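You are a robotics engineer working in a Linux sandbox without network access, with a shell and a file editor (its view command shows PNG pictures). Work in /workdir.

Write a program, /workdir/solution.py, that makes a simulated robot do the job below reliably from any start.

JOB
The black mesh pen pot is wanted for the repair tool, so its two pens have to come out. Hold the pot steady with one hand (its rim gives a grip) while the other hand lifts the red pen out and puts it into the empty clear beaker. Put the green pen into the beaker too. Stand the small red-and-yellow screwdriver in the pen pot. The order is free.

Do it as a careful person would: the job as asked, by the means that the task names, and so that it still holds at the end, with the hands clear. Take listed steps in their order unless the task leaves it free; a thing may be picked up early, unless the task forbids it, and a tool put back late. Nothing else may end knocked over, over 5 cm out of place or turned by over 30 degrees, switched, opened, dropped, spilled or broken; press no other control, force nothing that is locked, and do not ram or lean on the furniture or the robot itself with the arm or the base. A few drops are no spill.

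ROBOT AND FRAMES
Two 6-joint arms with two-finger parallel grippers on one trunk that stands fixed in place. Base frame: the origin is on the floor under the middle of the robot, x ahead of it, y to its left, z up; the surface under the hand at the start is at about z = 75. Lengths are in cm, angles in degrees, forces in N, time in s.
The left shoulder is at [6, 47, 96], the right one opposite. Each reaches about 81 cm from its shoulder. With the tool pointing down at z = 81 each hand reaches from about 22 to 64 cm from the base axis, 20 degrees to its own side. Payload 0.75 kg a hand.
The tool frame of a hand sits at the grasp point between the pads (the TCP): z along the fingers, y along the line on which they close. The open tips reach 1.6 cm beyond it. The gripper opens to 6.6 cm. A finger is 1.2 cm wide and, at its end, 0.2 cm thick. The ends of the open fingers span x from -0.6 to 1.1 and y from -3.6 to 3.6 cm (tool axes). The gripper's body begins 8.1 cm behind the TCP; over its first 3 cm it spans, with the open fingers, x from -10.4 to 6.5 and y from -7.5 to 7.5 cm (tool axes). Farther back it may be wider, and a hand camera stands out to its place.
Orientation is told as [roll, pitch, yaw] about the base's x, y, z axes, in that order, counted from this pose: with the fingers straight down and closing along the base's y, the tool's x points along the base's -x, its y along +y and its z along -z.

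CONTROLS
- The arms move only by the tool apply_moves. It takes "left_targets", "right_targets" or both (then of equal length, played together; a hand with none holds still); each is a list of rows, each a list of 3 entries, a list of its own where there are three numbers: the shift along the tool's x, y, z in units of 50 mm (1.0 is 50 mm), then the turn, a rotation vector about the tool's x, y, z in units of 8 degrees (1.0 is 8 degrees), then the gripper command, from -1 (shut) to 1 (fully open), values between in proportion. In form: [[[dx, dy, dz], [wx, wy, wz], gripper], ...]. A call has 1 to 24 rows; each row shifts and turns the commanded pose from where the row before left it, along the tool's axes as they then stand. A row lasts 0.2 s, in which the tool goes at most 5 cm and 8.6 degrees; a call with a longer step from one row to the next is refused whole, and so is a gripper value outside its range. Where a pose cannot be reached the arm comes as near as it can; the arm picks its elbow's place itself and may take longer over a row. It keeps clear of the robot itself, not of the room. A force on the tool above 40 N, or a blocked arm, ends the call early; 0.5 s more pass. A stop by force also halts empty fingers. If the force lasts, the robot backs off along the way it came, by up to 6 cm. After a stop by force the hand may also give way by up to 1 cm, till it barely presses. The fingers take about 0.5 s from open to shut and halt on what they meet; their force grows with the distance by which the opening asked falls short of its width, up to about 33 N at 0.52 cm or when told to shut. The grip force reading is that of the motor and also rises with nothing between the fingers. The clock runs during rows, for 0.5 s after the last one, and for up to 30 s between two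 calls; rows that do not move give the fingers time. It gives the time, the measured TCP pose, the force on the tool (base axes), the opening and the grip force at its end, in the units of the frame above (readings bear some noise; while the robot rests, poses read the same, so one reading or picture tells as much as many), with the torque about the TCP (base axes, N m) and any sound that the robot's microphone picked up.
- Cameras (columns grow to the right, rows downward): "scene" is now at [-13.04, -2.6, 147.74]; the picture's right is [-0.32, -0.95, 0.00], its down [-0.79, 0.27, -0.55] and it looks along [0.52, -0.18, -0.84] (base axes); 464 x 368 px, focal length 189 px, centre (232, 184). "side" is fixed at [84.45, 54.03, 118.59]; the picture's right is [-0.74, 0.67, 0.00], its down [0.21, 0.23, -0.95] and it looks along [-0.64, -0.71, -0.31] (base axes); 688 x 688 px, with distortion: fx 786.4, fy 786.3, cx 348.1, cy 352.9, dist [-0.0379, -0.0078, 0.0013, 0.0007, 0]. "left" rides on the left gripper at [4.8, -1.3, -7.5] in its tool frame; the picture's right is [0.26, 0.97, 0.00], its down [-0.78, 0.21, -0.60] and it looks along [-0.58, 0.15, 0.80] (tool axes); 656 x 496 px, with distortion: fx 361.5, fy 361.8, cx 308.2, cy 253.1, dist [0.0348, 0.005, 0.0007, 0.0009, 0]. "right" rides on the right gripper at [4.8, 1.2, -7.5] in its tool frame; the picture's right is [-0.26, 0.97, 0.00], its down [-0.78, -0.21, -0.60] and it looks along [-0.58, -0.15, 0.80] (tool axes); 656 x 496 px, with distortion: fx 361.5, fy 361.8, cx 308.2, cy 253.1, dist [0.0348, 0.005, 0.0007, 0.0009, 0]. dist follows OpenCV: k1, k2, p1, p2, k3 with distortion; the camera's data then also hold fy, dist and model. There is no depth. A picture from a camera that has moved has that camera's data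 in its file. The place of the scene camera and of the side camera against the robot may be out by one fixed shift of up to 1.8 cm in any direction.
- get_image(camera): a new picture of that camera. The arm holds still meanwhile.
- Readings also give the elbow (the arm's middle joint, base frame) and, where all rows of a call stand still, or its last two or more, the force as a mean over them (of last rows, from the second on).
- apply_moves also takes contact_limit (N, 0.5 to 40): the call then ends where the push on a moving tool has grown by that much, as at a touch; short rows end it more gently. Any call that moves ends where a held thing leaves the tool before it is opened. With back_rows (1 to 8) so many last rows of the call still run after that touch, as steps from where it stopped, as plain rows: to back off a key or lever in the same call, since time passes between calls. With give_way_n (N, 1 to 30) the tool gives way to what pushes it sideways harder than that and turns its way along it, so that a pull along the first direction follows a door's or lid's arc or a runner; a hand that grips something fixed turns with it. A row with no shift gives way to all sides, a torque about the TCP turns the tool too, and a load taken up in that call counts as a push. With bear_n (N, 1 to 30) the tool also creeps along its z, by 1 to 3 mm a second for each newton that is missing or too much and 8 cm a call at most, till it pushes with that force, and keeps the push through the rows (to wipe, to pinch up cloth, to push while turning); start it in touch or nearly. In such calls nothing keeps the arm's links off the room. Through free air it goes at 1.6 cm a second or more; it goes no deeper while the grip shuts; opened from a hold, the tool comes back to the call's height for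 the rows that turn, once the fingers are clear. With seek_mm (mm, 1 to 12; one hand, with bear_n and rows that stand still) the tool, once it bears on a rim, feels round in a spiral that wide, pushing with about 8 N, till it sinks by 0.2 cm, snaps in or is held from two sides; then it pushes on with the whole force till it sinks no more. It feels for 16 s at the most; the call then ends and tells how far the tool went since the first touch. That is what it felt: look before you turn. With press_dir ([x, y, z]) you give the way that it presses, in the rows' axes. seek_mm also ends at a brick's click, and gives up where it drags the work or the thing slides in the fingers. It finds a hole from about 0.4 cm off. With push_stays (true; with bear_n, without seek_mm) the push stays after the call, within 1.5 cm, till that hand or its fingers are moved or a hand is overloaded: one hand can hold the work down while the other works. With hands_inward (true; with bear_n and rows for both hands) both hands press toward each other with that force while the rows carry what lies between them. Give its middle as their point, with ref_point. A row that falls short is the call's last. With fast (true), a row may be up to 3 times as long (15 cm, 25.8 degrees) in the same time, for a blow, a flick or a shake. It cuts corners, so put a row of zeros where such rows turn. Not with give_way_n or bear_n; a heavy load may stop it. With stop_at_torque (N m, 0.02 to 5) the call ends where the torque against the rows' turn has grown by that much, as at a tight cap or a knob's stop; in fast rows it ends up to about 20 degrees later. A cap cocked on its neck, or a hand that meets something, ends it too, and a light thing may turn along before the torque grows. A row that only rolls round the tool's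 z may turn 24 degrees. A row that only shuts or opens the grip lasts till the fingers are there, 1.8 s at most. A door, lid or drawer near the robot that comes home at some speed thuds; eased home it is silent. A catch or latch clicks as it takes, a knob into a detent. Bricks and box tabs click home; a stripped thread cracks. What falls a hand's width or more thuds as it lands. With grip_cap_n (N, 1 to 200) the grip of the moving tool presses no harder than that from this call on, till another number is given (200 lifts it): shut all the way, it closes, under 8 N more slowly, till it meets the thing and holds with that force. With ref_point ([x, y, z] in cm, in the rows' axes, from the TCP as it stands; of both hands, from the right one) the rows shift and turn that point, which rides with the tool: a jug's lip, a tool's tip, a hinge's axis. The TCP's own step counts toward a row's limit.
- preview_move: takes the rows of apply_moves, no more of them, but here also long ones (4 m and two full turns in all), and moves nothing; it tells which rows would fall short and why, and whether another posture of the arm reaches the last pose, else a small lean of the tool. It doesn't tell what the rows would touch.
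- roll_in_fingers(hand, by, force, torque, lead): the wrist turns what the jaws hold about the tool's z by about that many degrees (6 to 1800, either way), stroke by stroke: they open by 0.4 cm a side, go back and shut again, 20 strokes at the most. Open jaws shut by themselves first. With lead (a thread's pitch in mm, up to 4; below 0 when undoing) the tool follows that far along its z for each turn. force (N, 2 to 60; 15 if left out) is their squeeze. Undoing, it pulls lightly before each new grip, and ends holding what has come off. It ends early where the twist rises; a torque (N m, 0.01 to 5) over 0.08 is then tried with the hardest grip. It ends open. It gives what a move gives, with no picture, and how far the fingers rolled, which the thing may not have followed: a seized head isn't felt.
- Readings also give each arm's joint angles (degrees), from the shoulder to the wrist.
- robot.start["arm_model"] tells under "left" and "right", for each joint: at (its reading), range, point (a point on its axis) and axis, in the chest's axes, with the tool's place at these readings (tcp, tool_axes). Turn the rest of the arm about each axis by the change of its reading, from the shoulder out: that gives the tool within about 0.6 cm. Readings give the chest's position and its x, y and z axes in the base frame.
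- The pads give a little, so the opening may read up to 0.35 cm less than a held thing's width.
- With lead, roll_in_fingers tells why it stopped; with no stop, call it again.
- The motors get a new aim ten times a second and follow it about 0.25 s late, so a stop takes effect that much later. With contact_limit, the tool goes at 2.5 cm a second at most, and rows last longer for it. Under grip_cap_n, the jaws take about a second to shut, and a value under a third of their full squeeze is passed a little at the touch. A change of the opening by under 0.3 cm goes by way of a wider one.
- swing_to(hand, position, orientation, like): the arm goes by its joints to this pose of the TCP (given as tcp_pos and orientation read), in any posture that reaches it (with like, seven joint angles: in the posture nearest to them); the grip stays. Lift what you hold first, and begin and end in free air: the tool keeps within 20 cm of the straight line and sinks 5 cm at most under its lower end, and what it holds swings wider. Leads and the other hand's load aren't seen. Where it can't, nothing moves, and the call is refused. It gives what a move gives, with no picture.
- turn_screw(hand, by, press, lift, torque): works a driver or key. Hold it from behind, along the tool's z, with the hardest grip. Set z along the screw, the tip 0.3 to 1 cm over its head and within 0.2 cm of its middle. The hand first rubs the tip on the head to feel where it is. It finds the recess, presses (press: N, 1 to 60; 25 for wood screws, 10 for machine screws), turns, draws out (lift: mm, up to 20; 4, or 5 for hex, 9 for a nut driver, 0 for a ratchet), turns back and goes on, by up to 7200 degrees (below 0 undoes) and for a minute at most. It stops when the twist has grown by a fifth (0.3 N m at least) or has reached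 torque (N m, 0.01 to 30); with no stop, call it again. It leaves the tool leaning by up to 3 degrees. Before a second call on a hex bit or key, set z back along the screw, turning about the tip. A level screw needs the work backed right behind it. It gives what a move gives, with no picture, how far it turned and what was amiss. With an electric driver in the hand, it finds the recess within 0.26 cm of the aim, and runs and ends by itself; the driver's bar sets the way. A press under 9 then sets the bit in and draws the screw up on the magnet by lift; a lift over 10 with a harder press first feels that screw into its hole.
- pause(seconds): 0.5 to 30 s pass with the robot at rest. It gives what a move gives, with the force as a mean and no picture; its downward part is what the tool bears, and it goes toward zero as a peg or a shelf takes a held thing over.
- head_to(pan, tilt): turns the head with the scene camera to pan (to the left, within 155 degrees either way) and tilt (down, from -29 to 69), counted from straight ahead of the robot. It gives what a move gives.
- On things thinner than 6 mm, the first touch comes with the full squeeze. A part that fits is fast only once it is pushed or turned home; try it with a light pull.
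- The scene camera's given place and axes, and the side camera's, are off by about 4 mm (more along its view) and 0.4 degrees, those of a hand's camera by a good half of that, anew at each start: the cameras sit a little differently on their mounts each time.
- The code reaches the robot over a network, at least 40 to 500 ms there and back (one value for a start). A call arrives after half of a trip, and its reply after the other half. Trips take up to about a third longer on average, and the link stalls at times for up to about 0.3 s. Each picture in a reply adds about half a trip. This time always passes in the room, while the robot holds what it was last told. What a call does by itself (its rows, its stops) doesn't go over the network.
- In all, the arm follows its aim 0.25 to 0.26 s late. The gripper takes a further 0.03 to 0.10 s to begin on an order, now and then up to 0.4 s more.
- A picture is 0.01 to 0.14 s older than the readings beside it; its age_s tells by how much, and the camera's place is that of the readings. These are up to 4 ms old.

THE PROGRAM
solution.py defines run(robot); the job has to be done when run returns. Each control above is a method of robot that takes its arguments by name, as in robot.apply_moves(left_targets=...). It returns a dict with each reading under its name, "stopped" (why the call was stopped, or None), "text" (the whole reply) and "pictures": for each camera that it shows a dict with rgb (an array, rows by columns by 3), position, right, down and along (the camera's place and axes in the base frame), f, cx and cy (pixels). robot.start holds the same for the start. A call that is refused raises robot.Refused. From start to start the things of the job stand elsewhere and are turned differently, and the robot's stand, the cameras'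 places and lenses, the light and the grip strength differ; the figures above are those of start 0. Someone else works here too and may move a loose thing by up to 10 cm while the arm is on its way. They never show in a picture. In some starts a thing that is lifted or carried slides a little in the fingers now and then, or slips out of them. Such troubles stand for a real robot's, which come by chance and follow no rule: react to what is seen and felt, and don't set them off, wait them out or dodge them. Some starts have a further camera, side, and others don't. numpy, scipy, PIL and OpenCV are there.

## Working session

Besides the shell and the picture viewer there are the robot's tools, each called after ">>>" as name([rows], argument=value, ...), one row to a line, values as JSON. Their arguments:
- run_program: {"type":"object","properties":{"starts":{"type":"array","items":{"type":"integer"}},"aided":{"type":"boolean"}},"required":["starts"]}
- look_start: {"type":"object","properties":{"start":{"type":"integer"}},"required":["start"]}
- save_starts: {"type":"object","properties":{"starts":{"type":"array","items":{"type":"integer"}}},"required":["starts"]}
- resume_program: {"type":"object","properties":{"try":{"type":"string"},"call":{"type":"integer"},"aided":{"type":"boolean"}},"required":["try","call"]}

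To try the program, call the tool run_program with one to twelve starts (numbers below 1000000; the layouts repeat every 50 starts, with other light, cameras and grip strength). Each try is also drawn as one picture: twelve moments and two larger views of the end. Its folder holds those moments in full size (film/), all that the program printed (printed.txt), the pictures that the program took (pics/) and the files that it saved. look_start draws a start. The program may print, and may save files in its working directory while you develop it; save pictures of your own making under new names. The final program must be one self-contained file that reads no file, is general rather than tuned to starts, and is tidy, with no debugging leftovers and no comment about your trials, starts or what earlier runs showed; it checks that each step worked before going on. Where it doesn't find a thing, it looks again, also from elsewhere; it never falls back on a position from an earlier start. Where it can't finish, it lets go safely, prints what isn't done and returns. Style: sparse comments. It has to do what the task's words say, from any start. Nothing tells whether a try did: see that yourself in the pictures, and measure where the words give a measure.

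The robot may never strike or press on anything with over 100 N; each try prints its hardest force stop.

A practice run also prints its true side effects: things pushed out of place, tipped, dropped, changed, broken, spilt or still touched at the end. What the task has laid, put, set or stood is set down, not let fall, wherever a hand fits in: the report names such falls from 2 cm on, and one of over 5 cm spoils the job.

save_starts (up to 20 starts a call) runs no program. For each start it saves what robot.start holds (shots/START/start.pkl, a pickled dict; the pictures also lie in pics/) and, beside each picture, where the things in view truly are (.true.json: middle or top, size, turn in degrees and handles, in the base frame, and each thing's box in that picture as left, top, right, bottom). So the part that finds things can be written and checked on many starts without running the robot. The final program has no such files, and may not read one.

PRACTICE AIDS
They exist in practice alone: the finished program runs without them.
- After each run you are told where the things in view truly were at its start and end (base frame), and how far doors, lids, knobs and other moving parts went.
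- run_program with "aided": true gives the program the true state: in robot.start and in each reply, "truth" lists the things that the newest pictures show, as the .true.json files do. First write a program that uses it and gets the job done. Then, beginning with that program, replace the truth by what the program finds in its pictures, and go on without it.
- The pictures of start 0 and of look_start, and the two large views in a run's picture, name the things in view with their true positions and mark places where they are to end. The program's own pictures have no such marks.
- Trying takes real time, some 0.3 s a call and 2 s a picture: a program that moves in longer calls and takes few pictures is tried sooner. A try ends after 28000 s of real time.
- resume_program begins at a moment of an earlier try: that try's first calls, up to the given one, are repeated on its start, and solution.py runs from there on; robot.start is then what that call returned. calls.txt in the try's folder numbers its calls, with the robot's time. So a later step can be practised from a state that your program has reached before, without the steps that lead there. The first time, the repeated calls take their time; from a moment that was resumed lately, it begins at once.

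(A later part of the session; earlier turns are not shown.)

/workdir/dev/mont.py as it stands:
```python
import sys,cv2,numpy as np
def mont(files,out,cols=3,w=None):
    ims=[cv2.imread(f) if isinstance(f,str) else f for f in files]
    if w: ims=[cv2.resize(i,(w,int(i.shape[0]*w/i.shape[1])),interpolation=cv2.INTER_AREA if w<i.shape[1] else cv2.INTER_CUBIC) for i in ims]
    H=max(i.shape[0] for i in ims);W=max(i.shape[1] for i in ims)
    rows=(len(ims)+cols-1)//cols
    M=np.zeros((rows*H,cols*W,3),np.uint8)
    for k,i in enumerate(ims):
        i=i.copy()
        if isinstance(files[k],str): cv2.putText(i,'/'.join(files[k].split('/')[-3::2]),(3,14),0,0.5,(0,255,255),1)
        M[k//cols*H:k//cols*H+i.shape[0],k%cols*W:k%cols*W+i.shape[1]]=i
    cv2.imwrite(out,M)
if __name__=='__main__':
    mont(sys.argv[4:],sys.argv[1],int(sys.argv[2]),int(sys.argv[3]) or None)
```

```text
truly, at the end (base frame, cm): pen pot middle [25.0, -10.9, 79.9], turned 118.0 degrees; pen middle [34.0, 23.5, 82.2], turned -103.0 degrees; beaker top [34.0, 25.3, 75.4], turned 177.0 degrees; pen middle [33.2, 24.7, 81.6], turned -101.0 degrees; red screwdriver middle [25.5, -11.2, 79.8], turned 174.0 degrees; pen pot top [25.0, -10.9, 75.4], turned 118.0 degrees; lab beaker middle [34.2, 25.3, 79.7], turned 177.0 degrees; cordless soldering iron middle [42.8, 41.7, 76.2], turned -90.0 degrees; soldering tray middle [46.5, 41.0, 75.7], turned -90.0 degrees; green circuit board middle [49.2, 36.0, 75.6], turned -90.0 degrees; tweezer leg middle [42.8, -21.1, 75.5], turned to -0.0 degrees (shut 0.0, open 4.0); pair of tweezers middle [43.2, -19.9, 75.5], turned -134.0 degrees; swivel cap middle [22.2, -10.9, 84.8], turned to 1.8 degrees (shut 0.0, open 360.0); inner frame middle [49.3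, -19.3, 75.7], turned -123.0 degrees; blue circuit board middle [58.5, 39.0, 75.3], turned -90.0 degrees; test key middle [58.7, -47.4, 76.8], slid to -0.0 (shut 0.0, open 0.2)
truly, parts that move: thumb stick turns from 0 (shut) to 20 (open) degrees: -0 at the start, -0 to -0 on the way, -0 at the end; thumb stick turns from 0 (shut) to 20 (open) degrees: -0 at the start, -0 to -0 on the way, -0 at the end; tweezer leg turns from 0 (shut) to 4 (open) degrees: -0 at the start, -0 to -0 on the way, -0 at the end; ribbon cable turns from 0 (shut) to 50 (open) degrees: 0.1 at the start, 0.1 to 0.1 on the way, 0.1 at the end; ribbon loop turns from 0 (shut) to 50 (open) degrees: -0 at the start, -0 to -0 on the way, -0 at the end; flex contact pad turns from 0 (shut) to 50 (open) degrees: 1.5 at the start, 1.5 to 1.5 on the way, 1.5 at the end; flex tail turns from 0 (shut) to 50 (open) degrees: -0 at the start, -0 to -0 on the way, -0 at the end; iron's power key slides from 0 (shut) to 2 (open) mm: -0 at the start, -0 to -0 on the way, -0 at the end
Done: both pens are in the beaker and the screwdriver stands in the pen pot.

start 454: the program ran to its end; ended at 403 s after 180 calls; force stops 0; side effects: none; picture: runs/075_start454/film.png
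truly, at the start (base frame, cm): pen pot middle [26.8, -6.3, 79.9], turned -83.0 degrees; pen middle [26.1, -7.1, 81.4], turned -82.0 degrees; beaker top [30.6, 15.4, 75.4], turned -26.0 degrees; pen middle [27.9, -6.9, 81.4], turned -86.0 degrees; red screwdriver middle [53.1, -12.2, 75.7], turned -151.0 degrees; pen pot top [26.8, -6.3, 75.4], turned -83.0 degrees; lab beaker middle [30.4, 15.5, 79.7], turned -26.0 degrees; thumb stick middle [42.6, -2.0, 78.2], turned to -0.0 degrees (shut 0.0, open 20.0); pair of tweezers middle [43.2, -19.9, 75.5], turned -134.0 degrees; tweezer leg middle [42.8, -21.1, 75.5], turned to -0.0 degrees (shut 0.0, open 4.0); thumb stick middle [48.7, 1.1, 78.3], turned to -0.0 degrees (shut 0.0, open 20.0); ribbon cable middle [45.4, -4.3, 77.7], turned to 0.1 degrees (shut 0.0, open 50.0); ribbon loop middle [47.1, -5.3, 78.1], turned to -0.0 degrees (shut 0.0, open 50.0); flex contact pad middle [49.6, -7.6, 78.3], turned to 1.5 degrees (shut 0.0, open 50.0); worn battery pack middle [41.8, -4.4, 75.3], turned -34.0 degrees; swivel cap middle [47.9, -15.1, 75.8], turned to -0.0 degrees (shut 0.0, open 360.0)
truly, at the end (base frame, cm): pen pot middle [27.5, -6.6, 79.9], turned -76.0 degrees; pen middle [31.7, 13.9, 82.1], turned -98.0 degrees; beaker top [30.6, 15.4, 75.4], turned -26.0 degrees; pen middle [30.4, 14.7, 81.6], turned -86.0 degrees; red screwdriver middle [27.1, -5.8, 80.2], turned 144.0 degrees; pen pot top [27.5, -6.6, 75.4], turned -76.0 degrees; iron's power key middle [42.8, 41.6, 77.2], slid to -0.0 (shut 0.0, open 0.2); cordless soldering iron middle [42.8, 41.7, 76.2], turned -90.0 degrees; soldering tray middle [46.5, 41.0, 75.7], turned -90.0 degrees; green circuit board middle [49.2, 36.0, 75.6],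 turned -90.0 degrees; tweezer leg middle [42.8, -21.1, 75.5], turned to -0.0 degrees (shut 0.0, open 4.0); pair of tweezers middle [43.2, -19.9, 75.5], turned -134.0 degrees; lab beaker middle [30.4, 15.5, 79.7], turned -26.0 degrees; inner frame middle [49.3, -19.3, 75.7], turned -123.0 degrees; test key middle [58.7, -47.4, 76.8], slid to -0.0 (shut 0.0, open 0.2); red circuit board middle [41.5, -57.0, 75.3], turned -90.0 degrees
truly, parts that move: thumb stick turns from 0 (shut) to 20 (open) degrees: -0 at the start, -0 to -0 on the way, -0 at the end; tweezer leg turns from 0 (shut) to 4 (open) degrees: -0 at the start, -0 to -0 on the way, -0 at the end; thumb stick turns from 0 (shut) to 20 (open) degrees: -0 at the start, -0 to -0 on the way, -0 at the end; ribbon cable turns from 0 (shut) to 50 (open) degrees: 0.1 at the start, 0.1 to 0.1 on the way, 0.1 at the end; ribbon loop turns from 0 (shut) to 50 (open) degrees: -0 at the start, -0 to -0 on the way, -0 at the end; flex contact pad turns from 0 (shut) to 50 (open) degrees: 1.5 at the start, 1.5 to 1.5 on the way, 1.5 at the end; swivel cap turns from 0 (shut) to 360 (open) degrees: -0 at the start, -0.1 to 0.8 on the way, 0.8 at the end; flex tail turns from 0 (shut) to 50 (open) degrees: -0 at the start, -0 to -0 on the way, -0 at the end
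Done: both pens are in the beaker and the screwdriver stands in the pen pot.

start 455: the program ran to its end; ended at 350 s after 181 calls; force stops 0; side effects: none; picture: runs/075_start455/film.png
truly, at the start (base frame, cm): pen pot middle [29.5, -9.6, 79.9], turned 17.0 degrees; pen middle [30.5, -10.2, 81.4], turned 17.0 degrees; beaker top [37.6, 17.2, 75.4], turned 92.0 degrees; pen middle [29.9, -8.5, 81.4], turned 14.0 degrees; red screwdriver middle [58.1, -12.2, 75.7], turned -151.0 degrees; pen pot top [29.5, -9.6, 75.4], turned 17.0 degrees; lab beaker middle [37.6, 17.0, 79.7], turned 92.0 degrees; thumb stick middle [47.6, -2.0, 78.2], turned to -0.0 degrees (shut 0.0, open 20.0); pair of tweezers middle [48.2, -19.9, 75.5], turned -134.0 degrees; tweezer leg middle [47.8, -21.1, 75.5], turned to -0.0 degrees (shut 0.0, open 4.0); worn battery pack middle [46.8, -4.4, 75.3], turned -34.0 degrees; ribbon cable middle [50.4, -4.3, 77.7], turned to 0.1 degrees (shut 0.0, open 50.0); thumb stick middle [53.7, 1.1, 78.3], turned to -0.0 degrees (shut 0.0, open 20.0); opened gamepad middle [51.6, -1.6, 76.6], turned -90.0 degrees; ribbon loop middle [52.1, -5.3, 78.1], turned to -0.0 degrees (shut 0.0, open 50.0); swivel cap middle [52.9, -15.1, 75.8], turned to -0.0 degrees (shut 0.0, open 360.0)
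truly, at the end (base frame, cm): pen pot middle [29.5, -9.9, 79.9], turned 17.0 degrees; pen middle [36.8, 16.5, 81.5], turned -100.0 degrees; beaker top [37.7, 17.3, 75.4], turned 92.0 degrees; pen middle [37.9, 15.4, 81.9], turned -107.0 degrees; red screwdriver middle [29.3, -9.3, 79.8], turned -69.0 degrees; pen pot top [29.5, -9.9, 75.4], turned 17.0 degrees; swivel cap middle [30.5, -12.5, 84.7], turned to 0.8 degrees (shut 0.0, open 360.0); iron's power key middle [47.8, 41.6, 77.2], slid to -0.0 (shut 0.0, open 0.2); lab beaker middle [37.7, 17.1, 79.7], turned 92.0 degrees; cordless soldering iron middle [47.8, 41.7, 76.2], turned -90.0 degrees; soldering tray middle [51.5, 41.0, 75.7], turned -90.0 degrees; green circuit board middle [54.2, 36.0, 75.6], turned -90.0 degrees; tweezer leg middle [47.8, -21.1, 75.5], turned to -0.0 degrees (shut 0.0, open 4.0); pair of tweezers middle [48.2, -19.9, 75.5], turned -134.0 degrees; inner frame middle [54.3, -19.3, 75.7], turned -123.0 degrees; red circuit board middle [46.5, -57.0, 75.3], turned -90.0 degrees
truly, parts that move: thumb stick turns from 0 (shut) to 20 (open) degrees: -0 at the start, -0 to -0 on the way, -0 at the end; tweezer leg turns from 0 (shut) to 4 (open) degrees: -0 at the start, -0 to -0 on the way, -0 at the end; ribbon cable turns from 0 (shut) to 50 (open) degrees: 0.1 at the start, 0.1 to 0.1 on the way, 0.1 at the end; thumb stick turns from 0 (shut) to 20 (open) degrees: -0 at the start, -0 to -0 on the way, -0 at the end; ribbon loop turns from 0 (shut) to 50 (open) degrees: -0 at the start, -0 to -0 on the way, -0 at the end; swivel cap turns from 0 (shut) to 360 (open) degrees: -0 at the start, -0.3 to 0.8 on the way, 0.8 at the end; flex contact pad turns from 0 (shut) to 50 (open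) degrees: 1.5 at the start, 1.5 to 1.5 on the way, 1.5 at the end; iron's power key slides from 0 (shut) to 2 (open) mm: -0 at the start, -0 to -0 on the way, -0 at the end
Setback: the fingers missed the red pen.
Done: both pens are in the beaker and the screwdriver stands in the pen pot.

start 456: the program ran to its end; ended at 316 s after 162 calls; force stops 0; side effects: none; picture: runs/075_start456/film.png
truly, at the start (base frame, cm): pen pot middle [27.6, -15.7, 79.9], turned 71.0 degrees; pen middle [28.6, -15.3, 81.4], turned 72.0 degrees; beaker top [25.1, 6.0, 75.4], turned 100.0 degrees; pen middle [26.9, -14.7, 81.4], turned 68.0 degrees; red screwdriver middle [53.1, -12.2, 75.7], turned -151.0 degrees; pen pot top [27.6, -15.7, 75.4], turned 71.0 degrees; lab beaker middle [25.1, 5.8, 79.7], turned 100.0 degrees; thumb stick middle [42.6, -2.0, 78.2], turned to -0.0 degrees (shut 0.0, open 20.0); ribbon cable middle [45.4, -4.3, 77.7], turned to 0.1 degrees (shut 0.0, open 50.0); worn battery pack middle [41.8, -4.4, 75.3], turned -34.0 degrees; ribbon loop middle [47.1, -5.3, 78.1], turned to -0.0 degrees (shut 0.0, open 50.0); thumb stick middle [48.7, 1.1, 78.3], turned to -0.0 degrees (shut 0.0, open 20.0); opened gamepad middle [46.6, -1.7, 76.6], turned -90.0 degrees; flex contact pad middle [49.6, -7.7, 78.3], turned to 1.5 degrees (shut 0.0, open 50.0); flex tail middle [52.3, -2.4, 78.4], turned to -0.0 degrees (shut 0.0, open 50.0); key board middle [50.6, -4.1, 77.2], turned -90.0 degrees
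truly, at the end (base frame, cm): pen pot middle [27.3, -15.7, 79.9], turned 72.0 degrees; pen middle [24.9, 4.7, 81.6], turned -51.0 degrees; beaker top [25.1, 6.0, 75.4], turned 100.0 degrees; pen middle [26.3, 4.5, 82.1], turned -46.0 degrees; red screwdriver middle [27.9, -16.0, 79.9], turned 157.0 degrees; pen pot top [27.3, -15.7, 75.4], turned 72.0 degrees; iron's power key middle [42.8, 41.6, 77.2], slid to -0.0 (shut 0.0, open 0.2); swivel cap middle [24.8, -14.7, 84.7], turned to -0.1 degrees (shut 0.0, open 360.0); cordless soldering iron middle [42.8, 41.7, 76.2], turned -90.0 degrees; soldering tray middle [46.5, 41.0, 75.7], turned -90.0 degrees; green circuit board middle [49.2, 36.0, 75.6], turned -90.0 degrees; tweezer leg middle [42.8, -21.1, 75.5], turned to -0.0 degrees (shut 0.0, open 4.0); pair of tweezers middle [43.2, -19.9, 75.5], turned -134.0 degrees; inner frame middle [49.3, -19.3, 75.7], turned -123.0 degrees; blue circuit board middle [58.5, 39.0, 75.3], turned -90.0 degrees; test key middle [58.7, -47.4, 76.8], slid to -0.0 (shut 0.0, open 0.2)
truly, parts that move: thumb stick turns from 0 (shut) to 20 (open) degrees: -0 at the start, -0 to -0 on the way, -0 at the end; ribbon cable turns from 0 (shut) to 50 (open) degrees: 0.1 at the start, 0.1 to 0.1 on the way, 0.1 at the end; ribbon loop turns from 0 (shut) to 50 (open) degrees: -0 at the start, -0 to -0 on the way, -0 at the end; thumb stick turns from 0 (shut) to 20 (open) degrees: -0 at the start, -0 to -0 on the way, -0 at the end; flex contact pad turns from 0 (shut) to 50 (open) degrees: 1.5 at the start, 1.5 to 1.5 on the way, 1.5 at the end; flex tail turns from 0 (shut) to 50 (open) degrees: -0 at the start, -0 to -0 on the way, -0 at the end; tweezer leg turns from 0 (shut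) to 4 (open) degrees: -0 at the start, -0 to -0 on the way, -0 at the end; iron's power key slides from 0 (shut) to 2 (open) mm: -0 at the start, -0 to -0 on the way, -0 at the end
Setback: the pen pot is not under the hand.
Done: both pens are in the beaker and the screwdriver stands in the pen pot.

start 457: the program ran to its end; ended at 358 s after 161 calls; force stops 0; side effects: none; picture: runs/075_start457/film.png
truly, at the start (base frame, cm): pen pot middle [28.4, -13.5, 79.9], turned -70.0 degrees; pen middle [27.9, -14.5, 81.4], turned -69.0 degrees; beaker top [23.5, 18.3, 75.4], turned 47.0 degrees; pen middle [29.6, -13.8, 81.4], turned -73.0 degrees; red screwdriver middle [53.1, -12.2, 75.7], turned -151.0 degrees; pen pot top [28.4, -13.5, 75.4], turned -70.0 degrees; lab beaker middle [23.4, 18.2, 79.7], turned 47.0 degrees; pair of tweezers middle [43.2, -19.9, 75.5], turned -134.0 degrees; tweezer leg middle [42.8, -21.1, 75.5], turned to -0.0 degrees (shut 0.0, open 4.0); thumb stick middle [42.6, -2.0, 78.2], turned to -0.0 degrees (shut 0.0, open 20.0); inner frame middle [49.3, -19.3, 75.7], turned -123.0 degrees; swivel cap middle [47.9, -15.1, 75.8], turned to -0.0 degrees (shut 0.0, open 360.0); thumb stick middle [48.7, 1.1, 78.3], turned to -0.0 degrees (shut 0.0, open 20.0); ribbon cable middle [45.4, -4.3, 77.7], turned to 0.1 degrees (shut 0.0, open 50.0); worn battery pack middle [41.8, -4.4, 75.3], turned -34.0 degrees; ribbon loop middle [47.1, -5.3, 78.1], turned to -0.0 degrees (shut 0.0, open 50.0)
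truly, at the end (base frame, cm): pen pot middle [28.2, -13.3, 79.9], turned -75.0 degrees; pen middle [22.7, 17.2, 81.7], turned -77.0 degrees; beaker top [23.5, 18.3, 75.4], turned 47.0 degrees; pen middle [24.0, 16.8, 82.0], turned -69.0 degrees; red screwdriver middle [28.5, -13.9, 79.9], turned 145.0 degrees; pen pot top [28.2, -13.3, 75.4], turned -75.0 degrees; cordless soldering iron middle [42.8, 41.7, 76.2], turned -90.0 degrees; swivel cap middle [25.8, -12.1, 84.8], turned to 1.9 degrees (shut 0.0, open 360.0); soldering tray middle [46.5, 41.0, 75.7], turned -90.0 degrees; green circuit board middle [49.2, 36.0, 75.6], turned -90.0 degrees; tweezer leg middle [42.8, -21.1, 75.5], turned to -0.0 degrees (shut 0.0, open 4.0); pair of tweezers middle [43.2, -19.9, 75.5], turned -134.0 degrees; lab beaker middle [23.4, 18.2, 79.7], turned 47.0 degrees; inner frame middle [49.3, -19.3, 75.7], turned -123.0 degrees; blue circuit board middle [58.5, 39.0, 75.3], turned -90.0 degrees; test key middle [58.7, -47.4, 76.8], slid to -0.0 (shut 0.0, open 0.2)
truly, parts that move: tweezer leg turns from 0 (shut) to 4 (open) degrees: -0 at the start, -0 to -0 on the way, -0 at the end; thumb stick turns from 0 (shut) to 20 (open) degrees: -0 at the start, -0 to -0 on the way, -0 at the end; swivel cap turns from 0 (shut) to 360 (open) degrees: -0 at the start, -0 to 1.9 on the way, 1.9 at the end; thumb stick turns from 0 (shut) to 20 (open) degrees: -0 at the start, -0 to -0 on the way, -0 at the end; ribbon cable turns from 0 (shut) to 50 (open) degrees: 0.1 at the start, 0.1 to 0.1 on the way, 0.1 at the end; ribbon loop turns from 0 (shut) to 50 (open) degrees: -0 at the start, -0 to -0 on the way, -0 at the end; flex tail turns from 0 (shut) to 50 (open) degrees: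 -0 at the start, -0 to -0 on the way, -0 at the end; test key slides from 0 (shut) to 2 (open) mm: -0 at the start, -0 to -0 on the way, -0 at the end
Done: both pens are in the beaker and the screwdriver stands in the pen pot.

start 458: the program ran to its end; ended at 903 s after 461 calls; force stops 0; side effects: none; picture: runs/075_start458/film.png
truly, at the start (base frame, cm): pen pot middle [24.5, -5.3, 79.9], turned -62.0 degrees; pen middle [24.1, -6.4, 81.4], turned -61.0 degrees; beaker top [37.9, 13.0, 75.4], turned 30.0 degrees; pen middle [25.7, -5.4, 81.4], turned -65.0 degrees; red screwdriver middle [58.1, -7.2, 75.7], turned -151.0 degrees; pen pot top [24.5, -5.3, 75.4], turned -62.0 degrees; lab beaker middle [37.7, 12.9, 79.7], turned 30.0 degrees; thumb stick middle [47.6, 3.0, 78.2], turned to -0.0 degrees (shut 0.0, open 20.0); ribbon cable middle [50.4, 0.7, 77.7], turned to 0.1 degrees (shut 0.0, open 50.0); thumb stick middle [53.7, 6.1, 78.3], turned to -0.0 degrees (shut 0.0, open 20.0); worn battery pack middle [46.8, 0.6, 75.3], turned -34.0 degrees; opened gamepad middle [51.6, 3.3, 76.6], turned -90.0 degrees; ribbon loop middle [52.1, -0.3, 78.1], turned to -0.0 degrees (shut 0.0, open 50.0); pair of tweezers middle [48.2, -14.9, 75.5], turned -134.0 degrees; tweezer leg middle [47.8, -16.1, 75.5], turned to -0.0 degrees (shut 0.0, open 4.0); flex tail middle [57.3, 2.6, 78.4], turned to -0.0 degrees (shut 0.0, open 50.0)
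truly, at the end (base frame, cm): pen pot middle [25.1, -5.8, 79.9], turned -55.0 degrees; pen middle [33.1, -18.3, 75.6], turned 113.0 degrees; beaker top [37.9, 13.0, 75.4], turned 30.0 degrees; pen middle [36.7, 11.6, 82.0], turned -128.0 degrees; red screwdriver middle [24.4, -5.4, 80.2], turned 148.0 degrees; pen pot top [25.1, -5.8, 75.4], turned -55.0 degrees; cordless soldering iron middle [47.8, 46.7, 76.2], turned -90.0 degrees; lab beaker middle [37.7, 12.9, 79.7], turned 30.0 degrees; green circuit board middle [54.2, 41.0, 75.6], turned -90.0 degrees; soldering tray middle [51.5, 46.0, 75.7], turned -90.0 degrees; red circuit board middle [46.5, -52.0, 75.3], turned -90.0 degrees; tweezer leg middle [47.8, -16.1, 75.5], turned to -0.0 degrees (shut 0.0, open 4.0); pair of tweezers middle [48.2, -14.9, 75.5], turned -134.0 degrees; swivel cap middle [22.2, -4.0, 85.6], turned to -0.5 degrees (shut 0.0, open 360.0); test key middle [63.7, -42.4, 76.8], slid to -0.0 (shut 0.0, open 0.2); inner frame middle [54.3, -14.3, 75.7], turned -123.0 degrees
truly, parts that move: thumb stick turns from 0 (shut) to 20 (open) degrees: -0 at the start, -0 to -0 on the way, -0 at the end; ribbon cable turns from 0 (shut) to 50 (open) degrees: 0.1 at the start, 0.1 to 0.1 on the way, 0.1 at the end; thumb stick turns from 0 (shut) to 20 (open) degrees: -0 at the start, -0 to -0 on the way, -0 at the end; ribbon loop turns from 0 (shut) to 50 (open) degrees: -0 at the start, -0 to -0 on the way, -0 at the end; tweezer leg turns from 0 (shut) to 4 (open) degrees: -0 at the start, -0 to -0 on the way, -0 at the end; flex tail turns from 0 (shut) to 50 (open) degrees: -0 at the start, -0 to -0 on the way, -0 at the end; flex contact pad turns from 0 (shut) to 50 (open) degrees: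 1.5 at the start, 1.5 to 1.5 on the way, 1.5 at the end; iron's power key slides from 0 (shut) to 2 (open) mm: -0 at the start, -0 to -0 on the way, -0 at the end
Setback: the right arm stopped: stopped in row 7 (right hand): the held thing left the tool; the commanded pose is now the measured one.
Setback: the red pen is not in the fingers.
Setback: no free pose over the beaker.
Setback: no free pose over the beaker.
Setback: no free pose over the beaker.
Setback: no free pose over the beaker.
Setback: no free pose over the beaker.
Setback: no free pose over the beaker.
Not done: the red pen is not in the beaker.

start 459: the program ran to its end; ended at 347 s after 172 calls; force stops 0; side effects: none; picture: runs/075_start459/film.png
truly, at the start (base frame, cm): pen pot middle [29.5, -0.6, 79.9], turned 153.0 degrees; pen middle [29.2, 0.5, 81.4], turned 154.0 degrees; beaker top [31.5, 14.1, 75.4], turned 92.0 degrees; pen middle [28.4, -1.2, 81.4], turned 150.0 degrees; red screwdriver middle [53.1, -12.2, 75.7], turned -151.0 degrees; pen pot top [29.5, -0.6, 75.4], turned 153.0 degrees; lab beaker middle [31.5, 13.9, 79.7], turned 92.0 degrees; thumb stick middle [42.6, -2.0, 78.2], turned to -0.0 degrees (shut 0.0, open 20.0); ribbon cable middle [45.4, -4.3, 77.7], turned to 0.1 degrees (shut 0.0, open 50.0); ribbon loop middle [47.1, -5.3, 78.1], turned to -0.0 degrees (shut 0.0, open 50.0); worn battery pack middle [41.8, -4.4, 75.3], turned -34.0 degrees; flex contact pad middle [49.6, -7.7, 78.3], turned to 1.5 degrees (shut 0.0, open 50.0); pair of tweezers middle [43.2, -19.9, 75.5], turned -134.0 degrees; tweezer leg middle [42.8, -21.1, 75.5], turned to -0.0 degrees (shut 0.0, open 4.0); swivel cap middle [47.9, -15.1, 75.8],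 turned to -0.0 degrees (shut 0.0, open 360.0); thumb stick middle [48.7, 1.1, 78.3], turned to -0.0 degrees (shut 0.0, open 20.0)
truly, at the end (base frame, cm): pen pot middle [29.7, -0.3, 79.9], turned 154.0 degrees; pen middle [30.0, 13.4, 81.9], turned -146.0 degrees; beaker top [31.5, 14.1, 75.4], turned 92.0 degrees; pen middle [30.8, 14.9, 81.5], turned 167.0 degrees; red screwdriver middle [29.3, -0.4, 80.1], turned 95.0 degrees; pen pot top [29.7, -0.3, 75.4], turned 154.0 degrees; cordless soldering iron middle [42.8, 41.7, 76.2], turned -90.0 degrees; soldering tray middle [46.5, 41.0, 75.7], turned -90.0 degrees; green circuit board middle [49.2, 36.0, 75.6], turned -90.0 degrees; tweezer leg middle [42.8, -21.1, 75.5], turned to -0.0 degrees (shut 0.0, open 4.0); pair of tweezers middle [43.2, -19.9, 75.5], turned -134.0 degrees; lab beaker middle [31.5, 13.9, 79.7], turned 92.0 degrees; inner frame middle [49.3, -19.3, 75.7], turned -123.0 degrees; test key middle [58.7, -47.4, 76.8], slid to -0.0 (shut 0.0, open 0.2); blue circuit board middle [58.5, 39.0, 75.3], turned -90.0 degrees; red circuit board middle [41.5, -57.0, 75.3], turned -90.0 degrees
truly, parts that move: thumb stick turns from 0 (shut) to 20 (open) degrees: -0 at the start, -0 to -0 on the way, -0 at the end; ribbon cable turns from 0 (shut) to 50 (open) degrees: 0.1 at the start, 0.1 to 0.1 on the way, 0.1 at the end; ribbon loop turns from 0 (shut) to 50 (open) degrees: -0 at the start, -0 to -0 on the way, -0 at the end; flex contact pad turns from 0 (shut) to 50 (open) degrees: 1.5 at the start, 1.5 to 1.5 on the way, 1.5 at the end; tweezer leg turns from 0 (shut) to 4 (open) degrees: -0 at the start, -0 to -0 on the way, -0 at the end; swivel cap turns from 0 (shut) to 360 (open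) degrees: -0 at the start, -0.5 to 4.5 on the way, 4.5 at the end; thumb stick turns from 0 (shut) to 20 (open) degrees: -0 at the start, -0 to -0 on the way, -0 at the end; flex tail turns from 0 (shut) to 50 (open) degrees: -0 at the start, -0 to -0 on the way, -0 at the end
Setback: something is in the way of the left hand.
Done: both pens are in the beaker and the screwdriver stands in the pen pot.

start 460: the program ran to its end; ended at 305 s after 164 calls; force stops 0; side effects: trigger right tipped; trigger right was pushed out of place; picture: runs/075_start460/film.png
truly, at the start (base frame, cm): pen pot middle [26.5, -4.2, 79.9], turned 63.0 degrees; pen middle [27.6, -3.9, 81.4], turned 64.0 degrees; pen middle [25.9, -3.1, 81.4], turned 60.0 degrees; red screwdriver middle [58.1, -12.2, 75.7], turned -151.0 degrees; pen pot top [26.5, -4.2, 75.4], turned 63.0 degrees; lab beaker middle [25.5, 11.6, 79.7], turned 15.0 degrees; thumb stick middle [47.6, -2.0, 78.2], turned to -0.0 degrees (shut 0.0, open 20.0); thumb stick middle [53.7, 1.1, 78.3], turned to -0.0 degrees (shut 0.0, open 20.0); ribbon cable middle [50.4, -4.3, 77.7], turned to 0.1 degrees (shut 0.0, open 50.0); opened gamepad middle [51.6, -1.6, 76.6], turned -90.0 degrees; worn battery pack middle [46.8, -4.4, 75.3], turned -34.0 degrees; ribbon loop middle [52.1, -5.3, 78.1], turned to -0.0 degrees (shut 0.0, open 50.0); pair of tweezers middle [48.2, -19.9, 75.5], turned -134.0 degrees; tweezer leg middle [47.8, -21.1, 75.5], turned to -0.0 degrees (shut 0.0, open 4.0); flex tail middle [57.3, -2.4, 78.4], turned to -0.0 degrees (shut 0.0, open 50.0); flex contact pad middle [54.6, -7.6, 78.3], turned to 1.5 degrees (shut 0.0, open 50.0)
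truly, at the end (base frame, cm): pen pot middle [26.4, -3.6, 79.9], turned 68.0 degrees; pen middle [26.2, 12.2, 81.6], turned 29.0 degrees; beaker top [25.7, 11.6, 75.4], turned 15.0 degrees; pen middle [27.4, 11.3, 81.9], turned 43.0 degrees; red screwdriver middle [26.7, -4.2, 79.9], turned 150.0 degrees; pen pot top [26.4, -3.6, 75.4], turned 68.0 degrees; iron's power key middle [47.8, 41.6, 77.2], slid to -0.0 (shut 0.0, open 0.2); cordless soldering iron middle [47.8, 41.7, 76.2], turned -90.0 degrees; soldering tray middle [51.5, 41.0, 75.7], turned -90.0 degrees; tweezer leg middle [47.8, -21.1, 75.5], turned to -0.0 degrees (shut 0.0, open 4.0); pair of tweezers middle [48.2, -19.9, 75.5], turned -134.0 degrees; green circuit board middle [54.2, 36.0, 75.6], turned -90.0 degrees; lab beaker middle [25.5, 11.5, 79.7], turned 15.0 degrees; inner frame middle [54.2, -19.4, 75.7], turned -123.0 degrees; red circuit board middle [46.5, -57.0, 75.3], turned -90.0 degrees
truly, parts that move: thumb stick turns from 0 (shut) to 20 (open) degrees: -0 at the start, -0 to -0 on the way, -0 at the end; thumb stick turns from 0 (shut) to 20 (open) degrees: -0 at the start, -0 to -0 on the way, -0 at the end; ribbon cable turns from 0 (shut) to 50 (open) degrees: 0.1 at the start, 0.1 to 0.1 on the way, 0.1 at the end; ribbon loop turns from 0 (shut) to 50 (open) degrees: -0 at the start, -0 to -0 on the way, -0 at the end; tweezer leg turns from 0 (shut) to 4 (open) degrees: -0 at the start, -0 to -0 on the way, -0 at the end; flex tail turns from 0 (shut) to 50 (open) degrees: -0 at the start, -0 to -0 on the way, -0 at the end; flex contact pad turns from 0 (shut) to 50 (open) degrees: 1.5 at the start, 1.5 to 1.5 on the way, 1.5 at the end; flex cable turns from 0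 (shut) to 50 (open) degrees: -0 at the start, -0 to -0 on the way, -0 at the end
Setback: something is in the way of the left hand.
Done: both pens are in the beaker and the screwdriver stands in the pen pot.

start 461: the program ran to its end; ended at 291 s after 150 calls; force stops 0; side effects: none; picture: runs/075_start461/film.png
truly, at the start (base frame, cm): pen pot middle [25.4, 3.3, 79.9], turned 118.0 degrees; pen middle [25.8, 4.3, 81.4], turned 118.0 degrees; beaker top [32.3, 24.1, 75.4], turned 70.0 degrees; pen middle [24.2, 3.4, 81.4], turned 115.0 degrees; red screwdriver middle [53.1, -7.2, 75.7], turned -151.0 degrees; pen pot top [25.4, 3.3, 75.4], turned 118.0 degrees; pair of tweezers middle [43.2, -14.9, 75.5], turned -134.0 degrees; tweezer leg middle [42.8, -16.1, 75.5], turned to -0.0 degrees (shut 0.0, open 4.0); thumb stick middle [42.6, 3.0, 78.2], turned to -0.0 degrees (shut 0.0, open 20.0); ribbon cable middle [45.4, 0.7, 77.7], turned to 0.1 degrees (shut 0.0, open 50.0); ribbon loop middle [47.1, -0.3, 78.1], turned to -0.0 degrees (shut 0.0, open 50.0); flex contact pad middle [49.6, -2.7, 78.3], turned to 1.5 degrees (shut 0.0, open 50.0); swivel cap middle [47.9, -10.1, 75.8], turned to -0.0 degrees (shut 0.0, open 360.0); worn battery pack middle [41.8, 0.6, 75.3], turned -34.0 degrees; lab beaker middle [32.2, 23.9, 79.7], turned 70.0 degrees; inner frame middle [49.3, -14.3, 75.7], turned -123.0 degrees
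truly, at the end (base frame, cm): pen pot middle [25.7, 3.7, 79.9], turned 118.0 degrees; pen middle [31.5, 24.3, 81.6], turned 150.0 degrees; beaker top [32.3, 24.1, 75.4], turned 70.0 degrees; pen middle [32.2, 25.7, 82.0], turned 86.0 degrees; red screwdriver middle [26.0, 3.1, 79.8], turned 120.0 degrees; pen pot top [25.7, 3.7, 75.4], turned 118.0 degrees; lab beaker middle [32.2, 23.9, 79.7], turned 70.0 degrees; green circuit board middle [49.2, 41.0, 75.6], turned -90.0 degrees; cordless soldering iron middle [42.8, 46.7, 76.2], turned -90.0 degrees; soldering tray middle [46.5, 46.0, 75.7], turned -90.0 degrees; red circuit board middle [41.5, -52.0, 75.3], turned -90.0 degrees; tweezer leg middle [42.8, -16.1, 75.5], turned to -0.0 degrees (shut 0.0, open 4.0); pair of tweezers middle [43.2, -14.9, 75.5], turned -134.0 degrees; test key middle [58.7, -42.4, 76.8], slid to -0.0 (shut 0.0, open 0.2); swivel cap middle [24.3, 6.1, 84.7], turned to 0.1 degrees (shut 0.0, open 360.0); battery tester middle [61.2, -40.0, 75.9], turned -90.0 degrees
truly, parts that move: tweezer leg turns from 0 (shut) to 4 (open) degrees: -0 at the start, -0 to -0 on the way, -0 at the end; thumb stick turns from 0 (shut) to 20 (open) degrees: -0 at the start, -0 to -0 on the way, -0 at the end; ribbon cable turns from 0 (shut) to 50 (open) degrees: 0.1 at the start, 0.1 to 0.1 on the way, 0.1 at the end; ribbon loop turns from 0 (shut) to 50 (open) degrees: -0 at the start, -0 to -0 on the way, -0 at the end; flex contact pad turns from 0 (shut) to 50 (open) degrees: 1.5 at the start, 1.5 to 1.5 on the way, 1.5 at the end; swivel cap turns from 0 (shut) to 360 (open) degrees: -0 at the start, -0.6 to 0.3 on the way, 0.1 at the end; thumb stick turns from 0 (shut) to 20 (open) degrees: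 -0 at the start, -0 to -0 on the way, -0 at the end; thumb stick turns from 0 (shut) to 20 (open) degrees: -0 at the start, -0 to -0 on the way, -0 at the end
Done: both pens are in the beaker and the screwdriver stands in the pen pot.
```

View /workdir/runs/075_start458/film.png

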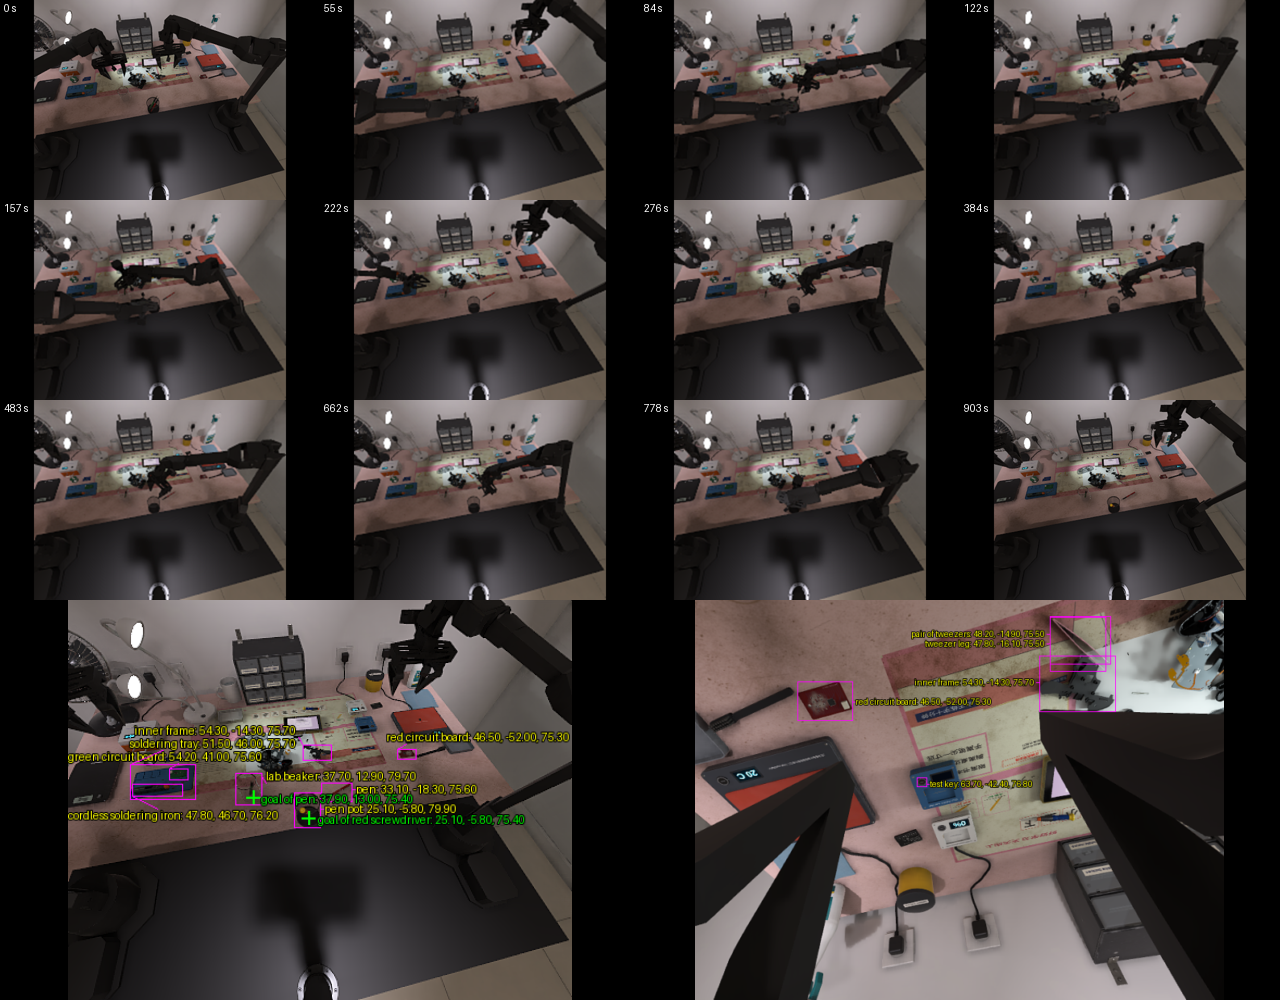

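```bash
cd /workdir; ls runs/075_start460/pics | grep png | tr '\n' ' '; echo; ls runs/075_start458/pics | grep png | tr '\n' ' '; tail -48 runs/075_start460/calls.txt | tr '\n' ';'; python dev/mont.py /tmp/m1.png 4 480 $(ls runs/075_start460/pics/*.png | tail -12)
```

```text
000_left.png 000_right.png 000_scene.png 000_side.png 004_left.png 006_left.png 009_left.png 011_left.png 015_right.png 020_right.png 022_right.png 035_left.png 038_left.png 040_left.png 044_left.png 053_left.png 056_left.png 058_left.png 061_left.png 070_right.png 072_left.png 073_left.png 076_left.png 079_left.png 082_left.png 092_left.png 094_left.png 097_left.png 099_left.png 102_left.png 110_left.png 113_left.png 115_left.png 117_left.png 121_left.png 136_left.png 139_right.png 142_right.png 144_right.png 146_right.png 148_right.png 150_right.png 156_right.png 173_right.png 175_right.png 177_right.png 179_right.png 184_right.png 194_right.png 
000_left.png 000_right.png 000_scene.png 000_side.png 004_left.png 006_left.png 009_left.png 011_left.png 015_right.png 021_left.png 024_left.png 026_left.png 039_right.png 042_right.png 045_right.png 054_left.png 057_right.png 059_right.png 062_right.png 065_right.png 068_right.png 070_right.png 073_right.png 082_right.png 083_right.png 085_right.png 088_right.png 090_right.png 096_right.png 112_left.png 115_right.png 118_right.png 120_right.png 125_left.png 127_left.png 130_left.png 134_right.png 137_right.png 139_right.png 141_right.png 143_right.png 146_right.png 149_right.png 160_right.png 175_right.png 177_right.png 179_right.png 183_left.png 185_left.png 187_left.png 191_right.png 193_right.png 196_right.png 198_right.png 201_right.png 203_right.png 206_right.png 216_right.png 230_right.png 232_right.png 234_right.png 238_left.png 240_left.png 242_left.png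 246_right.png 248_right.png 251_right.png 253_right.png 255_right.png 257_right.png 260_right.png 272_right.png 285_right.png 288_right.png 290_right.png 293_left.png 295_left.png 298_left.png 302_right.png 304_right.png 306_right.png 308_right.png 310_right.png 313_right.png 316_right.png 326_right.png 340_right.png 342_right.png 345_right.png 349_left.png 351_left.png 353_left.png 356_right.png 358_right.png 361_right.png 363_right.png 365_right.png 367_right.png 370_right.png 379_right.png 393_right.png 395_right.png 397_right.png 400_left.png 404_left.png 406_left.png 410_right.png 412_right.png 414_right.png 416_right.png 418_right.png 420_right.png 423_right.png 432_right.png 445_right.png 447_right.png 450_right.png 453_left.png 455_left.png 457_left.png 460_right.png 462_right.png 464_right.png 466_right.png 470_right.png 472_right.png 474_right.png 476_right.png 480_right.png 488_right.png 490_right.png 492_right.png 495_right.png 500_right.png 510_right.png 117 233.1 s apply_moves;118 233.2 s get_image;119 234.6 s apply_moves;120 234.7 s get_image;121 236.1 s apply_moves;122 236.2 s get_image;123 238.3 s apply_moves;124 238.4 s get_image;125 239.8 s apply_moves;126 241.0 s apply_moves;127 242.2 s apply_moves;128 244.2 s apply_moves;129 244.2 s get_image;130 245.9 s apply_moves;131 247.1 s apply_moves;132 248.2 s apply_moves;133 249.4 s apply_moves;134 250.6 s apply_moves;135 251.8 s apply_moves;136 253.0 s apply_moves;137 254.2 s apply_moves;138 255.4 s apply_moves;139 256.6 s apply_moves;140 259.2 s apply_moves;141 260.9 s apply_moves;142 264.9 s apply_moves;143 267.1 s apply_moves;144 267.4 s get_image;145 272.9 s apply_moves;146 273.0 s get_image;147 277.4 s apply_moves;148 277.5 s get_image;149 279.7 s apply_moves;150 279.8 s get_image;151 281.8 s apply_moves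;152 284.8 s apply_moves;153 286.0 s apply_moves;154 286.1 s get_image;155 287.6 s apply_moves;156 289.2 s apply_moves;157 290.8 s apply_moves;158 292.4 s apply_moves;159 293.9 s apply_moves;160 295.9 s apply_moves;161 297.9 s apply_moves;162 300.3 s apply_moves;163 300.4 s get_image;164 304.8 s apply_moves;
```

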